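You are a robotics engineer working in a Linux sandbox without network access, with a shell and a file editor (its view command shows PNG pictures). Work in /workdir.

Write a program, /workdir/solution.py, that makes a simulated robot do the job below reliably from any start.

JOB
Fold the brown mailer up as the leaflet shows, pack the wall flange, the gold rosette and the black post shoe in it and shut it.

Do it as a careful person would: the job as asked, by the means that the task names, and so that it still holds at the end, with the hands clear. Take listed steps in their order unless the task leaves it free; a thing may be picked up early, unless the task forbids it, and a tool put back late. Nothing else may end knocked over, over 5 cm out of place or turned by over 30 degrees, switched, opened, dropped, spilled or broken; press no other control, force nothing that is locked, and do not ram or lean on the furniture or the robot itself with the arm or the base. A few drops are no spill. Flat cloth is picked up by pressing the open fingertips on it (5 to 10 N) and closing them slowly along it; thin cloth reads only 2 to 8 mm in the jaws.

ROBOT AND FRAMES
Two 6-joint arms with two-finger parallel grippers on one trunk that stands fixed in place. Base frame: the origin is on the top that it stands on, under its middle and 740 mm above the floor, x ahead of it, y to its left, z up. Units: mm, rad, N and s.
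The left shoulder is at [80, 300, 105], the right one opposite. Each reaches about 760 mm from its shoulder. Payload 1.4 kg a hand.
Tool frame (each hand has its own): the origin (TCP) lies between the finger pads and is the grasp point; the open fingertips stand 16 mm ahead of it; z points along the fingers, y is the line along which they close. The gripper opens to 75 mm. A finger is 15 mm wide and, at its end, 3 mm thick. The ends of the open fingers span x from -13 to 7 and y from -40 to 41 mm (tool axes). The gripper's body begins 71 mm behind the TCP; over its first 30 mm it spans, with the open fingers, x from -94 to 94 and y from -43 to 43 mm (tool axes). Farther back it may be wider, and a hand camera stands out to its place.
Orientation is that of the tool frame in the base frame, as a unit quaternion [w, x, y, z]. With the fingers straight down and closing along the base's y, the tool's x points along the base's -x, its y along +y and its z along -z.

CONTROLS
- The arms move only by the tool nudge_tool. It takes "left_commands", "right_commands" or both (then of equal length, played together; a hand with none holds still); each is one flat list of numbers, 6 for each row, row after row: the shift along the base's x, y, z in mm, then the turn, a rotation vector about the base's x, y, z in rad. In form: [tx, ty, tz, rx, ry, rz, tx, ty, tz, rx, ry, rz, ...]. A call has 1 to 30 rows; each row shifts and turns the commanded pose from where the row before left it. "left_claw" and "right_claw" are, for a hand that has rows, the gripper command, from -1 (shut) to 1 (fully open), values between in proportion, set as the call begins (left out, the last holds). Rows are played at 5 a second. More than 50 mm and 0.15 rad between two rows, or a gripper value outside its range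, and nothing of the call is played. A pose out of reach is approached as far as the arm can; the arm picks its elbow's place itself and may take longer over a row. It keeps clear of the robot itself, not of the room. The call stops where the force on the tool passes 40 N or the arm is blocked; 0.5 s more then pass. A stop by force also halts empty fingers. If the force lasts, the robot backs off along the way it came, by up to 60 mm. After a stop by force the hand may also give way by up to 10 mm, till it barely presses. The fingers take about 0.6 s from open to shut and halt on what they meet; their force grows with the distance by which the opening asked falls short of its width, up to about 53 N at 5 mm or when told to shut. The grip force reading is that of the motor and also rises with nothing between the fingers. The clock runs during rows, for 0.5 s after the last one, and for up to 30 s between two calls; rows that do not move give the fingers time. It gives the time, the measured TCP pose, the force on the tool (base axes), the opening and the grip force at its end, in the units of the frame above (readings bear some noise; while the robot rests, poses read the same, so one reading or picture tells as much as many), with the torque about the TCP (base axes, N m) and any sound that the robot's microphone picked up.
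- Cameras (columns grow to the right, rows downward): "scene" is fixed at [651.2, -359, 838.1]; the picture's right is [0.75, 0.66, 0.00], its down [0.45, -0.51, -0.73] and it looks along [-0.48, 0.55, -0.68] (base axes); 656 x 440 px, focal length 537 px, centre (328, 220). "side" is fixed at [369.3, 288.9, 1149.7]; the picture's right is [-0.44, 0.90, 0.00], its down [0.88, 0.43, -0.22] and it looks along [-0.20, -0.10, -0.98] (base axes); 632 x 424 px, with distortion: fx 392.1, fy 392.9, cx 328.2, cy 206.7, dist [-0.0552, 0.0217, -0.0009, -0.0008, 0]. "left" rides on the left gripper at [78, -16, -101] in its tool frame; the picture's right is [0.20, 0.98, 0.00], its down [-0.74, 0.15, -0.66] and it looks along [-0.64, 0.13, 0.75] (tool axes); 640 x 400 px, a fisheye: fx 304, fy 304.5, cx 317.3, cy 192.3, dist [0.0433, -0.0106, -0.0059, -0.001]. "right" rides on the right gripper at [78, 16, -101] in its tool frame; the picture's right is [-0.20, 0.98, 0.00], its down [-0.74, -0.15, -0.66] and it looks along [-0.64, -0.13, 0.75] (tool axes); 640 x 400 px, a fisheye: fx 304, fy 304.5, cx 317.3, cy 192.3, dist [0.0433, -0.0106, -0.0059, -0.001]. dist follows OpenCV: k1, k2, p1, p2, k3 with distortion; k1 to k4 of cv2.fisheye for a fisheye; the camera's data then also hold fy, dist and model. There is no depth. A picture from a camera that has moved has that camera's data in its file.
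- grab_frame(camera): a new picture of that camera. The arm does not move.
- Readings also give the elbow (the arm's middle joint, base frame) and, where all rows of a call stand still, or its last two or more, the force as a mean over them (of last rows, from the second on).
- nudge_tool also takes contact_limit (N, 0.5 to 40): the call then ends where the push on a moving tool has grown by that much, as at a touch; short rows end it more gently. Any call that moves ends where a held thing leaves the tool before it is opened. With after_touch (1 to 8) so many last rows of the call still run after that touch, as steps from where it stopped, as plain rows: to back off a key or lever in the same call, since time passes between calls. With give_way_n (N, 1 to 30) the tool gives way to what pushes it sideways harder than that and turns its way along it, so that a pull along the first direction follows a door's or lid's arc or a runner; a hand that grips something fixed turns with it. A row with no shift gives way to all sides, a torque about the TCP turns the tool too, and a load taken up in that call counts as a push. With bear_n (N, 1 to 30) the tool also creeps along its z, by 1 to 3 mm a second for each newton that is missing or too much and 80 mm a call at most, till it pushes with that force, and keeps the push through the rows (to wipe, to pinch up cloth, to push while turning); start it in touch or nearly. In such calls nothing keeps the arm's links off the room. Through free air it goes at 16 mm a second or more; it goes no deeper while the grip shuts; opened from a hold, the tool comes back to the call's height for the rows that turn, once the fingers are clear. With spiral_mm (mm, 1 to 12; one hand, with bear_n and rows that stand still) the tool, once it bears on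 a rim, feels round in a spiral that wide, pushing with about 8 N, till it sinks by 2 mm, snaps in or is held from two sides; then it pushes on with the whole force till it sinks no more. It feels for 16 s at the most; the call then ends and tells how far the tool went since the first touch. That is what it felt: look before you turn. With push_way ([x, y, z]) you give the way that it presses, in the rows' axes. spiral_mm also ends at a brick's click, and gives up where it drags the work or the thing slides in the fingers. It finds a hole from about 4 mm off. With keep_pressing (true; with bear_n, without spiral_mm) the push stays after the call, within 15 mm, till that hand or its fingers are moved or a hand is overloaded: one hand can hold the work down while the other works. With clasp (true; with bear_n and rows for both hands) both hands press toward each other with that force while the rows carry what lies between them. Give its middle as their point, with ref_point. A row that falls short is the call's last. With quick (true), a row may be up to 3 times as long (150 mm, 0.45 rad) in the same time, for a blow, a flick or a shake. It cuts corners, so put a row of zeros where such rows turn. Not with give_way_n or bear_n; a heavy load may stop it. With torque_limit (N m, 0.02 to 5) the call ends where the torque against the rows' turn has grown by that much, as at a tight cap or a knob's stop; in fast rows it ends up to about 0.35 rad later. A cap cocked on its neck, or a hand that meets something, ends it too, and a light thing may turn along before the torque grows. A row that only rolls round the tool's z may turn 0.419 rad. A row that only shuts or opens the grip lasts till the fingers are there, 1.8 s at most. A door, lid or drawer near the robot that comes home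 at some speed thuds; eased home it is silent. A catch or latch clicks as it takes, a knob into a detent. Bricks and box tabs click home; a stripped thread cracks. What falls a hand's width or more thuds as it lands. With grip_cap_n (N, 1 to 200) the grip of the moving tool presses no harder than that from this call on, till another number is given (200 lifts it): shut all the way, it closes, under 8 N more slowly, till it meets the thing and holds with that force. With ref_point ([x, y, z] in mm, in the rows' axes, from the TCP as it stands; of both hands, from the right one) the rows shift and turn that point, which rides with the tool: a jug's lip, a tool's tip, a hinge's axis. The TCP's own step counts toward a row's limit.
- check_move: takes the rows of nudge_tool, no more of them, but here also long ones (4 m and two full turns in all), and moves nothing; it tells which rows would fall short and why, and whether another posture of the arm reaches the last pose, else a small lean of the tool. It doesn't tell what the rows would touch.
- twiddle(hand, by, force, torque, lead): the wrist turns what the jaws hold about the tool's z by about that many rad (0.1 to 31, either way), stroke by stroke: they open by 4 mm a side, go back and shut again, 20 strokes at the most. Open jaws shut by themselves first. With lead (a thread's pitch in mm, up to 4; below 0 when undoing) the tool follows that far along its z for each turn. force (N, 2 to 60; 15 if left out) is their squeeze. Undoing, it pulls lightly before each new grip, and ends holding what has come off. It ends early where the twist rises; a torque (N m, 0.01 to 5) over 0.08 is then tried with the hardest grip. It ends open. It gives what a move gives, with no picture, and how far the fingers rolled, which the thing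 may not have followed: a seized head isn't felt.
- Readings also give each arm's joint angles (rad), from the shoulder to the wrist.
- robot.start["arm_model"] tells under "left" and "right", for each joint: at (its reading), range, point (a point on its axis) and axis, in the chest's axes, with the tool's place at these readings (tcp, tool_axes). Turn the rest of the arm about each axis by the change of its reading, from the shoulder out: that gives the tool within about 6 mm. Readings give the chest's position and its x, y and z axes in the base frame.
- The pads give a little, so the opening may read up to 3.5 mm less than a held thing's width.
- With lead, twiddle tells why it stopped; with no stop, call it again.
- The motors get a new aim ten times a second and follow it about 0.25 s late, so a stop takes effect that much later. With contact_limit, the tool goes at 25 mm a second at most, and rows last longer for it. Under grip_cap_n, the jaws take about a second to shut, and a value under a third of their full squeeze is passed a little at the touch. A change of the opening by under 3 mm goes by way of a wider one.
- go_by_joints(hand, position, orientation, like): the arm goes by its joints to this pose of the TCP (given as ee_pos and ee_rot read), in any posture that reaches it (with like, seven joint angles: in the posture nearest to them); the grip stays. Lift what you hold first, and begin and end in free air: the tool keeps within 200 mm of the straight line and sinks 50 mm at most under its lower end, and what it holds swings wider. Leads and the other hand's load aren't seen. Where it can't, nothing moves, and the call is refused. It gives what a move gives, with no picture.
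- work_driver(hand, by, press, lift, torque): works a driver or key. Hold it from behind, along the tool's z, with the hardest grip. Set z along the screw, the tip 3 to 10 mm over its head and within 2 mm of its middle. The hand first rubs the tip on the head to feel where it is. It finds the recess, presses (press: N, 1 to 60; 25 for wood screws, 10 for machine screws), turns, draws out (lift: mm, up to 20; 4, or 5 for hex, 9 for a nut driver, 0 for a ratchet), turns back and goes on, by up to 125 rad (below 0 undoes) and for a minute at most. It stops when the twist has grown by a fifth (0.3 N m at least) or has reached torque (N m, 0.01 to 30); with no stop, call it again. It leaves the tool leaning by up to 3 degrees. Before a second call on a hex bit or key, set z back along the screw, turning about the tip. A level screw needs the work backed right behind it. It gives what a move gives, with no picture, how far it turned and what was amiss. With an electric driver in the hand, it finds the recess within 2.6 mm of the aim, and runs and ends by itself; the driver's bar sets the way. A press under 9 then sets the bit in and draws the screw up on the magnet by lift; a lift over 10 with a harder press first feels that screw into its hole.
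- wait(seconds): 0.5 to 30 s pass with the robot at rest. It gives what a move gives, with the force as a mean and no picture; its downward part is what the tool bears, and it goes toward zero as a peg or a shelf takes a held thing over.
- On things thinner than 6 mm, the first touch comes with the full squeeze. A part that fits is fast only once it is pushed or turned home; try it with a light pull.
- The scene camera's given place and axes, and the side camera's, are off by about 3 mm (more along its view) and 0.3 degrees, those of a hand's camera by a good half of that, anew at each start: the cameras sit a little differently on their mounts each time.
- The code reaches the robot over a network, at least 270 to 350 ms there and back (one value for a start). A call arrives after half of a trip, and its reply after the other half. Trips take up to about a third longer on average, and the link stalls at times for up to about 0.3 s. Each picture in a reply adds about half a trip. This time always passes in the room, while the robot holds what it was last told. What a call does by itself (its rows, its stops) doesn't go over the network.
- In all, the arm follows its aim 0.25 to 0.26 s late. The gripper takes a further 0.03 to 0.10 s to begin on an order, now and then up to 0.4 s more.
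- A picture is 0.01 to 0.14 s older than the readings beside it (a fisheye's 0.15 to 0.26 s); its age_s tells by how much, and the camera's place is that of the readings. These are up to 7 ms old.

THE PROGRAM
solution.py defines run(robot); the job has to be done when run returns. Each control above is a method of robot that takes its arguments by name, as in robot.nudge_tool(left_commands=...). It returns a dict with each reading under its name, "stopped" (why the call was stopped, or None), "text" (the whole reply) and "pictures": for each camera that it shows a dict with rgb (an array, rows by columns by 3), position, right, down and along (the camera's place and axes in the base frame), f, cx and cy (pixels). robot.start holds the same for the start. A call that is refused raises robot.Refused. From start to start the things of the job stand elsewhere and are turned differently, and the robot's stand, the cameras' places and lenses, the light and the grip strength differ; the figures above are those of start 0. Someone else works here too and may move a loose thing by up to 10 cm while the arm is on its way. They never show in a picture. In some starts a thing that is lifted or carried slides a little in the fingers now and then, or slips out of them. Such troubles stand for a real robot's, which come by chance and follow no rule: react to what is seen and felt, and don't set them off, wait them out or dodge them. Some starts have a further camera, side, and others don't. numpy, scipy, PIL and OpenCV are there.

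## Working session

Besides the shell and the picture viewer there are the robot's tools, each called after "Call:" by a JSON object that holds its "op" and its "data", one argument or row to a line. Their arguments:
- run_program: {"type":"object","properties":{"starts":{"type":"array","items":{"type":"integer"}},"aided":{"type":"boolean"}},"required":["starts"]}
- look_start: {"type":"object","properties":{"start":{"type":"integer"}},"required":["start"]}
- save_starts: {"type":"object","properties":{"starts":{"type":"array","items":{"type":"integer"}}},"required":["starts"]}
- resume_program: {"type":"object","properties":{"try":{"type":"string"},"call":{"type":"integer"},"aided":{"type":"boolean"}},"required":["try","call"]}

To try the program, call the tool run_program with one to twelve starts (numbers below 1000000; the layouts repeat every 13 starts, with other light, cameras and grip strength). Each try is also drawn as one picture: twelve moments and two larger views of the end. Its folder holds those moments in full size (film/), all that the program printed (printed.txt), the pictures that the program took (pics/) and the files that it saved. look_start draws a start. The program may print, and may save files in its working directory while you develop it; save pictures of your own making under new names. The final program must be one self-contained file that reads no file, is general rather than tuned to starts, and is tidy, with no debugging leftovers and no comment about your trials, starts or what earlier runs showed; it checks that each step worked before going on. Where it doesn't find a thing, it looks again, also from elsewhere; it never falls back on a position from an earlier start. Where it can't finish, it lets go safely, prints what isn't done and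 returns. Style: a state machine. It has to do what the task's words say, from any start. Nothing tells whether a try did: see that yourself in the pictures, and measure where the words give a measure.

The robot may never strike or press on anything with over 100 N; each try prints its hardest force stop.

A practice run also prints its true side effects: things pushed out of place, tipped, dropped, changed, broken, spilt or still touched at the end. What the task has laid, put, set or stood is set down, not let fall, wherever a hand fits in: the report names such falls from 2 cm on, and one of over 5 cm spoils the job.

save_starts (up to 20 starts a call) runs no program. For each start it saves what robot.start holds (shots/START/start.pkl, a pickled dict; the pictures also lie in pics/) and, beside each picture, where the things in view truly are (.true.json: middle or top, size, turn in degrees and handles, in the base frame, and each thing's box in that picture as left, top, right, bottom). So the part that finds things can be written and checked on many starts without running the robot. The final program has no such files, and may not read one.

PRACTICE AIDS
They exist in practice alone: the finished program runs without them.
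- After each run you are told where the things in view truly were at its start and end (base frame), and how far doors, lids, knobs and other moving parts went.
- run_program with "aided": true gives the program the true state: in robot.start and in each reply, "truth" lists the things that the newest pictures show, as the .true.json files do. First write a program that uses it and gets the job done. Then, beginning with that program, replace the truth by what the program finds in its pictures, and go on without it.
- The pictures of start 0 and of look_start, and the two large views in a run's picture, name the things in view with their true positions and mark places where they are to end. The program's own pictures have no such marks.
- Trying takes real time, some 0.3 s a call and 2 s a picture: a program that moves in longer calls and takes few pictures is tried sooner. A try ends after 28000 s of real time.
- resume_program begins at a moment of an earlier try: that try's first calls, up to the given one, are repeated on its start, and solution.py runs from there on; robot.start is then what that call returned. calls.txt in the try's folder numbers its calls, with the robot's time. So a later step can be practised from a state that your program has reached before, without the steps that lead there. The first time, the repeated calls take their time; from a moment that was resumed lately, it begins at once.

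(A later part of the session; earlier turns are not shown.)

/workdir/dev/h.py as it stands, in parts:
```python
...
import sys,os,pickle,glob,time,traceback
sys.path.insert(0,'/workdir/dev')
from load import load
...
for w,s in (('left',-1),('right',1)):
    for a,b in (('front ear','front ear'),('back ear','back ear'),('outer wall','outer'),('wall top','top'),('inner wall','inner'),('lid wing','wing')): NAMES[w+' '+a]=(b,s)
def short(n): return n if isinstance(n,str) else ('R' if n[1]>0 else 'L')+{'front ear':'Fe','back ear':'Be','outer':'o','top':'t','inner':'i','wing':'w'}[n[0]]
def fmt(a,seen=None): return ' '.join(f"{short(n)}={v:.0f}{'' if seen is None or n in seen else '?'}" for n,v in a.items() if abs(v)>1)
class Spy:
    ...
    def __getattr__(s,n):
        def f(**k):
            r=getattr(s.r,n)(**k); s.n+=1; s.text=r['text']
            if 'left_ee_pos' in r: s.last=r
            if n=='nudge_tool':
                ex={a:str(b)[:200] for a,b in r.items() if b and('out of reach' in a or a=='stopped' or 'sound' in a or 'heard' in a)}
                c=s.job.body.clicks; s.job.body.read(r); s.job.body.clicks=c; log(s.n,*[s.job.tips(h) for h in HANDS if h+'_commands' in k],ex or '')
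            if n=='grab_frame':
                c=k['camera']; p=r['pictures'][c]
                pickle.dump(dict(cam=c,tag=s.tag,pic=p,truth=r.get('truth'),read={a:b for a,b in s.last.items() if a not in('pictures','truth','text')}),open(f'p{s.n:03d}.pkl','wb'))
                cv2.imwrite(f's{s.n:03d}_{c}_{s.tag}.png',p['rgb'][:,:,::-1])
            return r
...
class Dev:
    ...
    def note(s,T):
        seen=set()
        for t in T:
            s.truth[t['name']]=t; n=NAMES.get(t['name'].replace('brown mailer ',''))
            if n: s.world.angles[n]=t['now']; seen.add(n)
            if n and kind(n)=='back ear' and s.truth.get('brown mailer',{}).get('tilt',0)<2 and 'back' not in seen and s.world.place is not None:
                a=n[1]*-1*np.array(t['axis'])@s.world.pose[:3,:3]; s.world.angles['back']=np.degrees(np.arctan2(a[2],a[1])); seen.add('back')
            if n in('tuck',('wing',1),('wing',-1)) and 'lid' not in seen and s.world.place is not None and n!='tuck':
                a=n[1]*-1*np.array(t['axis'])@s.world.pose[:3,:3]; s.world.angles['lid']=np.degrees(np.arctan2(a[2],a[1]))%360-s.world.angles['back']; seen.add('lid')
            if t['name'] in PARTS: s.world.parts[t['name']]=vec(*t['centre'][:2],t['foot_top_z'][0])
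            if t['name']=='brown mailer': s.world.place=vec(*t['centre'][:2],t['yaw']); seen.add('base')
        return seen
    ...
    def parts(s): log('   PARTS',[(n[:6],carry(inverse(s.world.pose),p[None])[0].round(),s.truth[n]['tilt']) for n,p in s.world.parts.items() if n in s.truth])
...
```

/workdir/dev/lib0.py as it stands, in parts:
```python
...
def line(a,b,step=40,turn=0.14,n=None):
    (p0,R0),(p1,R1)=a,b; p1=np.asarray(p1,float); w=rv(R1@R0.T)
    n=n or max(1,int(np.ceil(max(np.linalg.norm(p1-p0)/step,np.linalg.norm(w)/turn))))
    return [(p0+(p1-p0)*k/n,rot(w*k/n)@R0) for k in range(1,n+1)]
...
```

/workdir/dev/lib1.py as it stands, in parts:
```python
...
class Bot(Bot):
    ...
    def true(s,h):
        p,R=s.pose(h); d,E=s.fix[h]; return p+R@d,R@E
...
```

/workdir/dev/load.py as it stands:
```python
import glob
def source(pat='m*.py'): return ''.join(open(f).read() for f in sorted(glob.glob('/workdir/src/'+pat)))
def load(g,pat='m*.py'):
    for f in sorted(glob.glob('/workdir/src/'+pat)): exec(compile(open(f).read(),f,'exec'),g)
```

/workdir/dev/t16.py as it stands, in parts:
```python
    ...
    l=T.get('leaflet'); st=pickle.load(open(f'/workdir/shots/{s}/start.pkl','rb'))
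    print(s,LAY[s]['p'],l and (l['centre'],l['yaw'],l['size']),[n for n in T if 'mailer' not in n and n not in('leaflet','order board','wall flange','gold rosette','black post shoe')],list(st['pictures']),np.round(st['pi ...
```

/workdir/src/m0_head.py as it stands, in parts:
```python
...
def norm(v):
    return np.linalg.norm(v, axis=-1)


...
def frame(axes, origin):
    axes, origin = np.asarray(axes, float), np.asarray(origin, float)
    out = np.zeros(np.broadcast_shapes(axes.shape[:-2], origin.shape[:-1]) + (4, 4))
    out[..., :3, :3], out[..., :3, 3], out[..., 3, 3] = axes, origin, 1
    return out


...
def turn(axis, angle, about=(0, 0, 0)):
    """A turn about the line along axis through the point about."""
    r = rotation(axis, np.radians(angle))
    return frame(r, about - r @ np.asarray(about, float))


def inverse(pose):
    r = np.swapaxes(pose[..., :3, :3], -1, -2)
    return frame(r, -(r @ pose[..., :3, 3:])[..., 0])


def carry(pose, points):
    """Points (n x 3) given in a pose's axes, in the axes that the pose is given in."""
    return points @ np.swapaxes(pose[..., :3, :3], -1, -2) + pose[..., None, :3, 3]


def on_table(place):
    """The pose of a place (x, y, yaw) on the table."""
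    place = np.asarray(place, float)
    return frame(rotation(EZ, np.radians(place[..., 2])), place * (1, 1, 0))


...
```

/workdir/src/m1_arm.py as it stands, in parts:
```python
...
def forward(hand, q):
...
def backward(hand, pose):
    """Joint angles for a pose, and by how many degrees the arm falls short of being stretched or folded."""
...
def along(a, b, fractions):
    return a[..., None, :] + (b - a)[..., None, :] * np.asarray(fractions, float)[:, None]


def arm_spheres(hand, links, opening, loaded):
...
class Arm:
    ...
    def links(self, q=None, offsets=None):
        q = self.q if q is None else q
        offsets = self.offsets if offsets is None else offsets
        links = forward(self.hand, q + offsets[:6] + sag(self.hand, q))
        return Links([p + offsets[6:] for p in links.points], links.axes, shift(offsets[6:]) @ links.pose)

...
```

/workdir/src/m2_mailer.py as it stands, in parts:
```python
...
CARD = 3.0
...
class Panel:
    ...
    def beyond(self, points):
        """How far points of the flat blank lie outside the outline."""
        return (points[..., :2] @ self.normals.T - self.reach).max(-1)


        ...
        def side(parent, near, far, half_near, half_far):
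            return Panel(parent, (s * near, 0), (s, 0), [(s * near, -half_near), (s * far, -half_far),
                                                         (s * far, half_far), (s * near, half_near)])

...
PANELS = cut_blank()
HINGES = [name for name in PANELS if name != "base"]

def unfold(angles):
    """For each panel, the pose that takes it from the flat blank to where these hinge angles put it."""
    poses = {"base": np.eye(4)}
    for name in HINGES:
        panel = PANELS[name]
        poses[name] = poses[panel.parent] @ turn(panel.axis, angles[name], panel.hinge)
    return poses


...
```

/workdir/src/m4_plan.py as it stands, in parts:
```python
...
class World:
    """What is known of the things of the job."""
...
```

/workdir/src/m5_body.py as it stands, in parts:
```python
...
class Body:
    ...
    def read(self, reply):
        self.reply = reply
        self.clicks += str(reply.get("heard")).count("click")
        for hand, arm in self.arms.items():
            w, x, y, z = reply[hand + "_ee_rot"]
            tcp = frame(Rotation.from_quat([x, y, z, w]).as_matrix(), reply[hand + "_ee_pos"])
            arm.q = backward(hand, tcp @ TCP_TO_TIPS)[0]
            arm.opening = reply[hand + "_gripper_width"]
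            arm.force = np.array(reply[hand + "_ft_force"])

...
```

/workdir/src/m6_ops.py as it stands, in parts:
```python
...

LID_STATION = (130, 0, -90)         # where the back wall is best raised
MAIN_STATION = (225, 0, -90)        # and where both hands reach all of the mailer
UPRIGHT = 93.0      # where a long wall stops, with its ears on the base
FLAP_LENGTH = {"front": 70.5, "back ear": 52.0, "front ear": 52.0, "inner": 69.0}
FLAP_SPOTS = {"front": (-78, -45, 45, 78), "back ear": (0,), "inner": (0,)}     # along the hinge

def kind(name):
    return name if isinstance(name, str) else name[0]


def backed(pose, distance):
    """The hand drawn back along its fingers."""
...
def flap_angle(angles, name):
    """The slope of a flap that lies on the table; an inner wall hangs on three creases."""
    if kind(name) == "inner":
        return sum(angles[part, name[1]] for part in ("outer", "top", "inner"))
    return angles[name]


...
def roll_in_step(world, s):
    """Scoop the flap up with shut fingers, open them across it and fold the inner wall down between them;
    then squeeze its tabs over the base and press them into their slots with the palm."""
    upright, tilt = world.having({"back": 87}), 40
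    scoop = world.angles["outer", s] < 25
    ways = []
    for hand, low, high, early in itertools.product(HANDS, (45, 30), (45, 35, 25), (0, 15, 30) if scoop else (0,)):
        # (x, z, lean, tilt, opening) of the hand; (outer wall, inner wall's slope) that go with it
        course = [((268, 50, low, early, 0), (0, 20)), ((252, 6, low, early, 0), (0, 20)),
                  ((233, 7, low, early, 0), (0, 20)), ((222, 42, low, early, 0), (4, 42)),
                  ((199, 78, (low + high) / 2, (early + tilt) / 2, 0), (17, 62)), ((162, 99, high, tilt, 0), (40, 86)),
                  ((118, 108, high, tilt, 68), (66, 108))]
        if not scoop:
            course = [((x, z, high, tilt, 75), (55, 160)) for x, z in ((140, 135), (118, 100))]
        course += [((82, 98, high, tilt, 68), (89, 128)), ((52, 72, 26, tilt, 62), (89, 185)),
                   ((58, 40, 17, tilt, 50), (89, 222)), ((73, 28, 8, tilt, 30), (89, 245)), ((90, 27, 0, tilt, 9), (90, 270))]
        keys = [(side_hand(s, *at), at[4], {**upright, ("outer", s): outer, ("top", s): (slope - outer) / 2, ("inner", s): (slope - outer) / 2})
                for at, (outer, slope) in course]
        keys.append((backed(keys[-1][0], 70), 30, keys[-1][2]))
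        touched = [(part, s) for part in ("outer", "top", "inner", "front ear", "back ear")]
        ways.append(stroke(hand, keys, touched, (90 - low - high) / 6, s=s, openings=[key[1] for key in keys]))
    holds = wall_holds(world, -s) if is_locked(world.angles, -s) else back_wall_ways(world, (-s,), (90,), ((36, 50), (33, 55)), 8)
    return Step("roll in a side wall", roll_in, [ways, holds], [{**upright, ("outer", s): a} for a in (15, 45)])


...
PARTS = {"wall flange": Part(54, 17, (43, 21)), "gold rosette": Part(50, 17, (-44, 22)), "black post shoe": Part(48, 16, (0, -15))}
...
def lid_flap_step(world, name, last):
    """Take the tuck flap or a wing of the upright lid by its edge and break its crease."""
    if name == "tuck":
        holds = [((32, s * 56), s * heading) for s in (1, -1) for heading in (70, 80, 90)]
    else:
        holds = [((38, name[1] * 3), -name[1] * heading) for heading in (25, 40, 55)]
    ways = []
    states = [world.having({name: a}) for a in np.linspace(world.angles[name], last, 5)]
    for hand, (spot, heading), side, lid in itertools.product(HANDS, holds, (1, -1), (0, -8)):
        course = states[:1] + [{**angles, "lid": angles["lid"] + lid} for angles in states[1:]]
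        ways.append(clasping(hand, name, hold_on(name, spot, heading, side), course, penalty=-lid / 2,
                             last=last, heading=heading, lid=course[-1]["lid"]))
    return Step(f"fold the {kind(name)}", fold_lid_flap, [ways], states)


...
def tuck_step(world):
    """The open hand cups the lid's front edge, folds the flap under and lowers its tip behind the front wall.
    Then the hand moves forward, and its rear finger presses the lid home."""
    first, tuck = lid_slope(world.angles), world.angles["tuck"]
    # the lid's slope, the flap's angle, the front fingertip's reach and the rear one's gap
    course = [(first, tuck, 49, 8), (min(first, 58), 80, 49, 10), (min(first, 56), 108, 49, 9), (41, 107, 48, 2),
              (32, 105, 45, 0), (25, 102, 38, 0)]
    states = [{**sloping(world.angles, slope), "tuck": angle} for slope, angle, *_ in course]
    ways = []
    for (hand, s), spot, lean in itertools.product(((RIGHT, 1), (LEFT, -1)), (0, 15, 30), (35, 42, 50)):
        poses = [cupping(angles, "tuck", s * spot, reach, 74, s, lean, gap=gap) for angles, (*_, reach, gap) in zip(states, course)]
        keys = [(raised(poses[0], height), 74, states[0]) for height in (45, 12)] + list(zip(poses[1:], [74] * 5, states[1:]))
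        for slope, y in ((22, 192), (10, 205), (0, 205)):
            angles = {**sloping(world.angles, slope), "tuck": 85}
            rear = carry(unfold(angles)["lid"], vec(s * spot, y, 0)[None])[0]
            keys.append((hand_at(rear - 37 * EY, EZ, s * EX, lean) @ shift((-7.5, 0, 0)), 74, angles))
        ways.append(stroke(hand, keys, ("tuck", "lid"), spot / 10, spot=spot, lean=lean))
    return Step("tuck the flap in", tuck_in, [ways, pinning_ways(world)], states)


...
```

View /workdir/v/a.png

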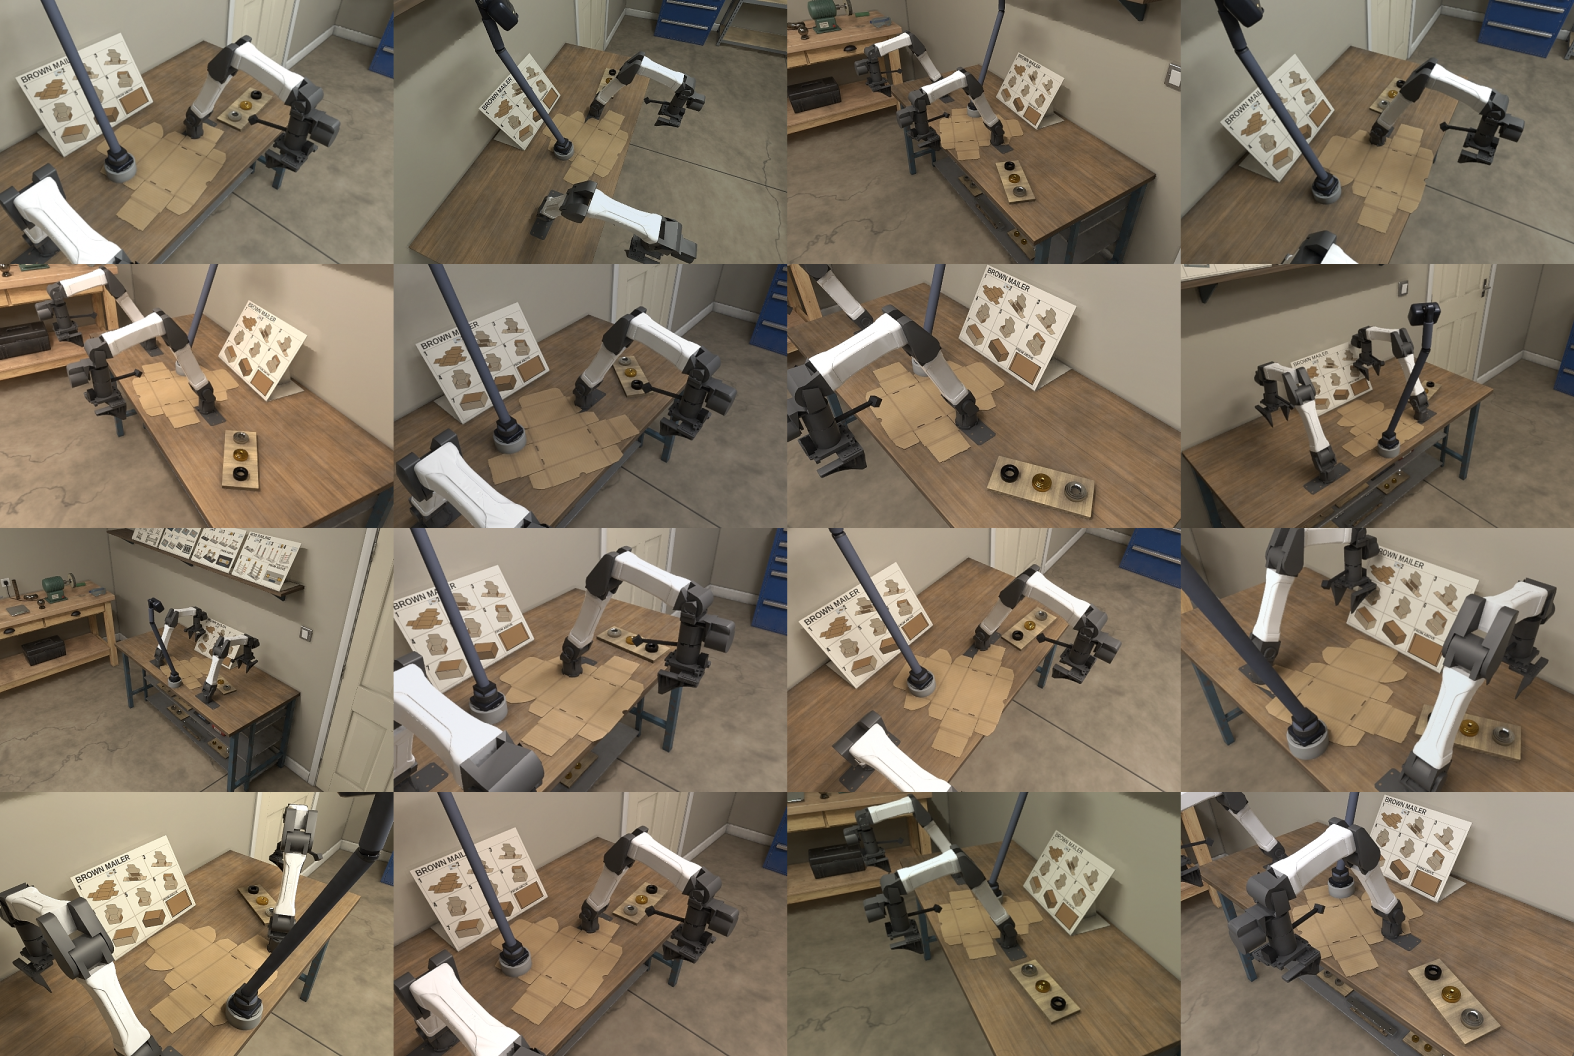

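```bash
cd /workdir; cat > src/m3_sight.py <<'E'


# --------------------------------------------------------------------------------------- sight

CAMERA_MOUNT = frame(Rotation.from_matrix([[0.2, -0.74, -0.64], [0.98, 0.15, 0.13], [0, -0.66, 0.75]]).as_matrix(), (81, -16, -117))
FIXED_SPHERES = np.array([(0, 0, z, 24) for z in range(60, 700, 25)] + [(0, 0, 15, 52)]
                         + [(x, y, z, 45) for y in (300, -300) for x, z in ((60, 25), (60, 70), (70, 110), (20, 0), (85, 0))], float)
ARM_DOUBT = np.r_[np.radians([0.5, 0.5, 0.5, 3, 3, 3]), 8, 8, 3]
DEGREE = np.pi / 180


def twist(values):
    """The pose for a small shift (mm) and turn (degrees)."""
    return frame(Rotation.from_rotvec(values[3:], degrees=True).as_matrix(), values[:3])


class Camera:
    """A camera, fixed or on an arm, and how it sits on its mount."""

    def __init__(self, name, arm=None):
        self.name, self.arm, self.offsets = name, arm, np.zeros(6)
        self.doubt = vec(1.5, 1.5, 1.5, 0.17, 0.17, 0.17) if arm else vec(3, 3, 6, 0.3, 0.3, 0.3)


class View:
    """A picture, where it was taken from and which parts of the robot may be in the way."""

    def __init__(self, camera, picture, arms):
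        self.camera, self.offsets = camera, np.zeros(6)
        self.focal, self.centre = vec(picture["f"], picture.get("fy", picture["f"])), vec(picture["cx"], picture["cy"])
        self.fisheye, self.dist = picture.get("model") == "fisheye", picture.get("dist", np.zeros(5))
        axes = np.stack([picture[key] for key in ("right", "down", "along")], 1)
        self.mount = frame(Rotation.from_matrix(axes).as_matrix(), picture["position"])
        if camera.arm:
            self.q = camera.arm.q
            self.mount = inverse(forward(camera.arm.hand, self.q).pose) @ self.mount
        logs = np.log(cv2.GaussianBlur(picture["rgb"].astype(np.float32), (0, 0), 0.5) + 8)
        # brightness, and the yellowness that tells card from wood in any light
        self.shades = logs @ np.float32([[0.4, -1], [0.5, 2], [0.1, -1]])
        self.size = vec(*logs.shape[1::-1])
        spheres = [arm_spheres(arm.hand, arm.links(), arm.opening, arm.loaded) for arm in arms.values()]
        centres = carry(inverse(self.pose), np.vstack([c for c, _ in spheres] + [FIXED_SPHERES[:, :3]]))
        radii = np.concatenate([r for _, r in spheres] + [FIXED_SPHERES[:, 3]]) + 2
        ahead = (centres[:, 2] > 0) & (norm(centres) > radii + 22)
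        self.blockers = centres[ahead], radii[ahead]

    @property
    def pose(self):
        arm = self.camera.arm
        return (arm.links(self.q).pose if arm else np.eye(4)) @ self.mount @ twist(self.camera.offsets + self.offsets)

    def pixels(self, points):
        """Where points given in the camera's axes show in the picture."""
        x, y, z = np.moveaxis(points, -1, 0)
        k = self.dist
        if self.fisheye:
            r = np.hypot(x, y) + 1e-6
            t = np.arctan2(r, z)
            t2 = np.minimum(t * t, 1.7)
            scale = t * (1 + t2 * (k[0] + t2 * (k[1] + t2 * (k[2] + t2 * k[3])))) / r
            u, v = x * scale, y * scale
        else:
            x, y = x / np.maximum(z, 1), y / np.maximum(z, 1)
            r2 = np.minimum(x * x + y * y, 2)
            scale = 1 + r2 * (k[0] + r2 * (k[1] + r2 * k[4]))
            u = x * scale + 2 * k[2] * x * y + k[3] * (r2 + 2 * x * x)
            v = y * scale + k[2] * (r2 + 2 * y * y) + 2 * k[3] * x * y
        return np.stack([u, v], -1) * self.focal + self.centre

    def frames(self, pixels, margin=4):
        return ((pixels > margin) & (pixels < self.size - margin)).all(-1)

    def shows(self, points):
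        """Whether points given in the camera's axes are in the picture and not behind the robot."""
        centres, radii = self.blockers
        length = norm(points)
        nearest = (points / length[:, None]) @ centres.T
        hidden = ((centres ** 2).sum(1) - nearest ** 2 < radii ** 2) & (nearest > 0) & (nearest - radii < length[:, None])
        return self.frames(self.pixels(points)) & ~hidden.any(1)


def sample(image, pixels):
    """The values of an image at any array of pixels."""
    flat = pixels.reshape(-1, 2).astype(np.float32)
    rows = np.resize(flat, (len(flat) // 1024 + 1, 1024, 2)) if len(flat) else np.zeros((1, 1, 2), np.float32)
    values = cv2.remap(image, rows, None, cv2.INTER_LINEAR, borderMode=cv2.BORDER_REPLICATE)
    return values.reshape(-1, *image.shape[2:])[:len(flat)].reshape(pixels.shape[:-1] + image.shape[2:])


class Outline:
    """Points along the edges of all panels of the flat blank, and the planes that bound the panels."""
    SPACING = 7.0

    def __init__(self):
        self.names = list(PANELS)
        rows = []
        for i, (name, panel) in enumerate(PANELS.items()):
            for a, b, normal in zip(panel.outline, np.roll(panel.outline, -1, 0), panel.normals):
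                count = max(round(norm(b - a) / self.SPACING), 1)
                for point in along(a, b, (np.arange(count) + 0.5) / count):
                    joined = [k for k, (other, piece) in enumerate(PANELS.items()) if piece.beyond(point + 0.5 * normal) < 0
                              and (other == panel.parent or piece.parent == name)]
                    if not self.is_notched(name, point):
                        rows.append((*point, *normal, i, max(joined + [i]) if joined else 0))
        rows = np.array(rows)
        self.points, self.normals = np.pad(rows[:, :2], ((0, 0), (0, 1))), np.pad(rows[:, 2:4], ((0, 0), (0, 1)))
        self.panel, self.crease = rows[:, 4].astype(int), rows[:, 5].astype(int)
        self.planes = np.zeros((len(PANELS), 2 + max(len(p.outline) for p in PANELS.values()), 4))
        self.planes[:] = (0, 0, 1, CARD)
        for planes, panel in zip(self.planes, PANELS.values()):
            planes[1] = (0, 0, -1, 0)
            planes[2:2 + len(panel.reach)] = np.c_[panel.normals, 0 * panel.reach, panel.reach]
        self.hangs = np.eye(len(PANELS), dtype=bool)        # [i, j]: panel i turns with crease j
        for i, name in enumerate(self.names[1:], 1):
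            self.hangs[i] |= self.hangs[self.names.index(PANELS[name].parent)]

    @staticmethod
    def is_notched(name, point):
        """The front wall's thumb notch and the inner walls' tabs leave the plain outline."""
        x, y = np.abs(point)
        return (name == "front" and x < 13 and y > 120) or (kind(name) == "inner" and x > 244 and 17 < y < 43)

    def cast(self, poses, rays):
        """How far along each ray from the origin the card begins (inf for nowhere), and which way it faces there."""
        normals = self.planes[..., :3] @ np.swapaxes(poses[:, :3, :3], 1, 2)
        reach = self.planes[..., 3] + (normals * poses[:, None, :3, 3]).sum(-1)
        depth, facing = np.full(len(rays), np.inf), np.zeros((len(rays), 3))
        for panel, normal, offset in zip(PANELS.values(), normals, reach):
            count = 2 + len(panel.reach)
            slope = normal[:count] @ rays.T + 1e-9
            crossing = offset[:count, None] / slope
            enter = np.where(slope < 0, crossing, 0).max(0)
            hit = (enter < np.where(slope > 0, crossing, np.inf).min(0)) & (enter < depth)
            depth[hit], facing[hit] = enter[hit], normal[0] * np.sign(slope[0, hit])[:, None]
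        return depth, facing


OUTLINE = Outline()


class Edges:
    """Those edges of the mailer that a view should show, as points in the camera's axes."""

    def __init__(self, view, place, angles, moving=None):
        o = OUTLINE
        self.view, self.box = view, inverse(view.pose) @ on_table(place)
        self.poses = self.box @ np.array(list(unfold(angles).values()))
        bend = np.array([0.0] + [angles[name] for name in HINGES])[o.crease]
        picked = np.flatnonzero(((o.crease == 0) | (bend > 20)) & (True if moving is None else moving[o.panel]))
        picked, face = np.tile(picked, 2), np.repeat((0.0, CARD), len(picked))
        pose = self.poses[o.panel[picked]]
        inset = face / 2 * np.tan(np.radians(np.minimum(bend[picked], 120) / 2))
        local = o.points[picked] + face[:, None] * EZ - inset[:, None] * o.normals[picked]
        points = (pose[:, :3, :3] @ local[..., None])[..., 0] + pose[:, :3, 3]
        out, up = (pose[:, :3, :3] @ o.normals[picked, :, None])[..., 0], pose[:, :3, 2] * np.sign(face - 1)[:, None]
        keep = np.flatnonzero(((points * out).sum(1) < 0) | ((points * up).sum(1) < 0))
        keep = keep[view.shows(points[keep])]
        points, picked, tangents = points[keep], picked[keep], np.cross(out, up)[keep]
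        length = norm(points)
        rays = points / length[:, None]
        across = np.cross(rays, tangents)
        self.weights = norm(across)
        across /= self.weights[:, None] + 1e-9
        aside = 2.5 / view.focal[0] * across
        depth, facing = (a.reshape(3, len(rays), *a.shape[1:]) for a in
                         o.cast(self.poses, np.vstack([rays, rays - aside, rays + aside])))
        card = np.isfinite(depth[1:]) * 1.0
        step = np.abs(np.subtract(*np.minimum(depth[1:], 1e4)))
        keep = (depth[0] > length - 2) & (self.weights > 0.35) & ((step > 12) | ((facing[1] * facing[2]).sum(1) < 0.9))
        self.points, self.across, self.weights, self.panel = points[keep], across[keep], self.weights[keep], o.panel[picked[keep]]
        self.side = (card[0] - card[1])[keep]       # 1 where there is card on the near side only, -1 on the far side only
        self.pixels = view.pixels(self.points)
        tangents = view.pixels(self.points + 0.5 * tangents[keep]) - self.pixels
        self.tangents = tangents / norm(tangents)[:, None]
        normals = self.tangents[:, ::-1] * (1, -1)
        self.scale = 2 * ((view.pixels(self.points + 0.5 * self.across) - self.pixels) * normals).sum(1)      # px per mm
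        self.normals, self.scale = normals * np.sign(self.scale)[:, None], np.abs(self.scale)

    def evidence(self, reach):
        """Offsets across the edges, up to reach pixels, and for each edge and offset how much speaks for an edge there."""
        offsets = np.arange(-2 * np.ceil(reach) - 8, 2 * np.ceil(reach) + 9) / 2
        spots = (self.pixels[:, None, None] + offsets[:, None, None] * self.normals[:, None, None]
                 + np.arange(-2, 3, 2)[:, None] * self.tangents[:, None, None])
        light, yellow = np.moveaxis(sample(self.view.shades, spots).mean(2), -1, 0)
        count = len(offsets) - 16

        def at(values, offset):
            return values[:, 8 + offset:8 + offset + count]

        rise = at(light, 2) - at(light, -2) - 0.25 * (at(light, 6) - at(light, -6))
        rise = rise ** 2 / (rise ** 2 + 0.06 ** 2)
        drop = sum(at(yellow, -k) - at(yellow, k) for k in (2, 4, 6)) / 3
        drop = np.tanh(self.side[:, None] * drop / 0.07)
        return at(offsets[None], 0)[0], 1.5 * rise - 0.6 + np.where(self.side[:, None], 1.5 * drop - 0.5, 0)

    def support(self, slack=1.0):
        """For each edge, what speaks for it within slack pixels."""
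        offsets, evidence = self.evidence(slack)
        return self.weights * (evidence - 0.5 * (offsets / slack) ** 2).max(1, initial=-9)

    def turning(self, axis, about):
        """By how many pixels each edge moves per degree of a turn."""
        return self.scale * (np.cross(axis, self.points - about) * self.across).sum(1) * DEGREE

    def shifting(self, direction):
        return self.scale * (self.across @ direction)
E
python3 - <<'E'
import re
s=open('/workdir/src/m6_ops.py').read()
k='''def kind(name):
    return name if isinstance(name, str) else name[0]


'''
s=s.replace(k,''); open('/workdir/src/m6_ops.py','w').write(s)
s=open('/workdir/src/m2_mailer.py').read()
s=s.replace('def unfold(angles):',k+'def unfold(angles):'); open('/workdir/src/m2_mailer.py','w').write(s)
E
cat > dev/d.py <<'E'
"""offline data helpers"""
import sys,os,pickle,glob,time,json
sys.path.insert(0,'/workdir/dev')
from load import load
load(globals())
np.set_printoptions(precision=1,suppress=True,linewidth=200)
NAMES={'front wall':'front','back wall':'back','lid':'lid','tuck flap':'tuck'}
for w,s in (('left',-1),('right',1)):
    for a,b in (('front ear','front ear'),('back ear','back ear'),('outer wall','outer'),('wall top','top'),('inner wall','inner'),('lid wing','wing')): NAMES[w+' '+a]=(b,s)
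def short(n): return n if isinstance(n,str) else ('R' if n[1]>0 else 'L')+{'front ear':'Fe','back ear':'Be','outer':'o','top':'t','inner':'i','wing':'w'}[n[0]]
def fmt(a,seen=None): return ' '.join(f"{short(n)}={v:.0f}{'' if seen is None or n in seen else '?'}" for n,v in a.items() if abs(v)>1)
def note(w,T):
    seen=set()
    for t in T:
        n=NAMES.get(t['name'].replace('brown mailer ',''))
        if n: w.angles[n]=t['now']; seen.add(n)
        if t['name'] in PARTS: w.parts[t['name']]=vec(*t['centre'][:2],t['foot_top_z'][0])
        if t['name']=='brown mailer': w.place=vec(*t['centre'][:2],t['yaw']); seen.add('base')
        if t['name']=='order board': w.board=on_table([*t['centre'][:2],t['yaw']])
    return seen
def armsof(read,cal=None):
    arms={h:Arm(h) for h in HANDS}
    for hand,arm in arms.items():
        w,x,y,z=read[hand+"_ee_rot"]; tcp=frame(Rotation.from_quat([x,y,z,w]).as_matrix(),read[hand+"_ee_pos"])
        arm.q=arm.aim=backward(hand,tcp@TCP_TO_TIPS)[0]; arm.opening=read[hand+"_gripper_width"]
        if cal: arm.offsets=cal[hand].copy()
    return arms
def shot(n):
    s=pickle.load(open(f'/workdir/shots/{n}/start.pkl','rb')); w=World()
    for f in glob.glob(f'/workdir/shots/{n}/pics/*.true.json'): note(w,json.load(open(f))['things'])
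    arms=armsof(s); V={}
    for c,p in s['pictures'].items(): V[c]=View(Camera(c,arms.get(c)),p,arms); V[c].rgb=p['rgb']
    return w,V,arms
def draw(v,place,angles,sc=2,slack=1,spheres=False,label=''):
    im=cv2.resize(v.rgb[:,:,::-1],None,fx=sc,fy=sc,interpolation=cv2.INTER_CUBIC)
    e=Edges(v,place,angles); s=e.support(slack)/e.weights
    for p,t,sd,x in zip(e.pixels,e.tangents,e.side,s):
        c=((0,255,0) if sd else (255,255,0)) if x>.2 else ((0,0,255) if sd else (255,0,255))
        a,b=((p+.5+k*t)*sc-.5 for k in(-1,1)); cv2.line(im,tuple((a*16).astype(int)),tuple((b*16).astype(int)),c,1,cv2.LINE_AA,4)
    if spheres:
        for c,r in zip(*v.blockers): cv2.circle(im,tuple((v.pixels(c)*sc).astype(int)),int(r/norm(c)*v.focal[0]*sc),(255,128,0),1)
    cv2.putText(im,label,(5,20),0,.6,(255,255,255),2)
    return im
def sheet(ims,cols,out='/workdir/v/a.png',scale=1):
    H,W=max(i.shape[0] for i in ims),max(i.shape[1] for i in ims)
    ims=[np.pad(i,((0,H-i.shape[0]),(0,W-i.shape[1]),(0,0))) for i in ims]; ims+=[ims[0]*0]*(-len(ims)%cols)
    M=np.vstack([np.hstack(ims[i:i+cols]) for i in range(0,len(ims),cols)])
    cv2.imwrite(out,M if scale==1 else cv2.resize(M,None,fx=scale,fy=scale,interpolation=cv2.INTER_AREA))
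E
cat > dev/u1.py <<'E'
from d import *
ims=[]
for n,c in((0,'scene'),(12,'side')):
    w,V,arms=shot(n); t=time.time(); e=Edges(V[c],w.place,w.angles); t1=time.time(); s=e.support(); print(len(e.points),t1-t,time.time()-t1,s.mean())
    ims.append(draw(V[c],w.place,w.angles,1.3,spheres=True))
cal=pickle.load(open('cal12.pkl','rb'))
for r in ('050','063','073'):
    d=glob.glob(f'/workdir/runs/{r}_*')[0]; print(r,[(os.path.basename(f)[1:4],(p:=pickle.load(open(f,'rb')))['cam'][:2],p['tag']) for f in sorted(glob.glob(d+'/p*.pkl'))])
sheet(ims,2)
E
cd dev; python3 u1.py
```

```text
278 0.0035500526428222656 0.0012743473052978516 0.5107985877157296
277 0.004707813262939453 0.0016939640045166016 0.4420505175588218
050 [('001', 'si', 'a'), ('002', 'sc', 'a'), ('003', 'le', 'a'), ('006', 'le', 'c'), ('014', 'le', 'moved'), ('015', 'si', 'moved'), ('018', 'ri', 'c'), ('023', 'le', 'c'), ('034', 'le', 'f'), ('035', 'si', 'f'), ('038', 'ri', 'c'), ('043', 'le', 'c'), ('056', 'le', 'f'), ('057', 'si', 'f'), ('060', 'ri', 'c'), ('070', 'ri', 'f'), ('071', 'si', 'f'), ('074', 'le', 'c'), ('079', 'ri', 'c'), ('090', 'ri', 'f'), ('091', 'si', 'f'), ('094', 'le', 'c'), ('099', 'ri', 'c'), ('112', 'ri', 'f'), ('113', 'si', 'f'), ('116', 'le', 'c'), ('126', 'le', 'f'), ('127', 'si', 'f')]
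063 [('001', 'si', 'a'), ('002', 'le', 'a'), ('004', 'le', 'c'), ('013', 'ri', 'c'), ('023', 'si', 'p'), ('025', 'si', 'p'), ('027', 'si', 'p'), ('030', 'si', 'p'), ('032', 'si', 'p'), ('034', 'si', 'p'), ('039', 'ri', 'f'), ('040', 'le', 'f'), ('041', 'si', 'f'), ('042', 'sc', 'f'), ('046', 'ri', 'c'), ('053', 'le', 'c'), ('063', 'si', 'p'), ('065', 'si', 'p'), ('067', 'si', 'p'), ('072', 'le', 'f'), ('073', 'ri', 'f'), ('074', 'si', 'f'), ('075', 'sc', 'f'), ('078', 'si', 'parked'), ('079', 'sc', 'parked'), ('081', 'si', 'stop'), ('082', 'sc', 'stop')]
073 [('001', 'si', 'a'), ('002', 'sc', 'a'), ('005', 'ri', 'c'), ('011', 'si', 'p'), ('012', 'sc', 'p'), ('017', 'ri', 'f'), ('018', 'si', 'f'), ('019', 'sc', 'f'), ('021', 'ri', 'c'), ('029', 'si', 'p'), ('030', 'sc', 'p'), ('035', 'ri', 'f'), ('036', 'si', 'f'), ('037', 'sc', 'f'), ('041', 'le', 'c'), ('049', 'si', 'p'), ('050', 'sc', 'p'), ('055', 'le', 'f'), ('056', 'si', 'f'), ('057', 'sc', 'f'), ('059', 'ri', 'c'), ('062', 'le', 'c'), ('068', 'si', 'p'), ('069', 'sc', 'p'), ('071', 'ri', 'f'), ('072', 'le', 'f'), ('073', 'si', 'f'), ('074', 'sc', 'f'), ('076', 'le', 'w'), ('077', 'ri', 'w'), ('078', 'si', 'w'), ('079', 'sc', 'w'), ('081', 'ri', 'c'), ('086', 'le', 'c'), ('105', 'si', 'p'), ('106', 'sc', 'p'), ('109', 'le', 'f'), ('110', 'ri', 'f'), ('111', 'si', 'f'), ('112', 'sc', 'f'), ('117', 'si', 'parked'), ('118', 'sc', 'parked')]
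```

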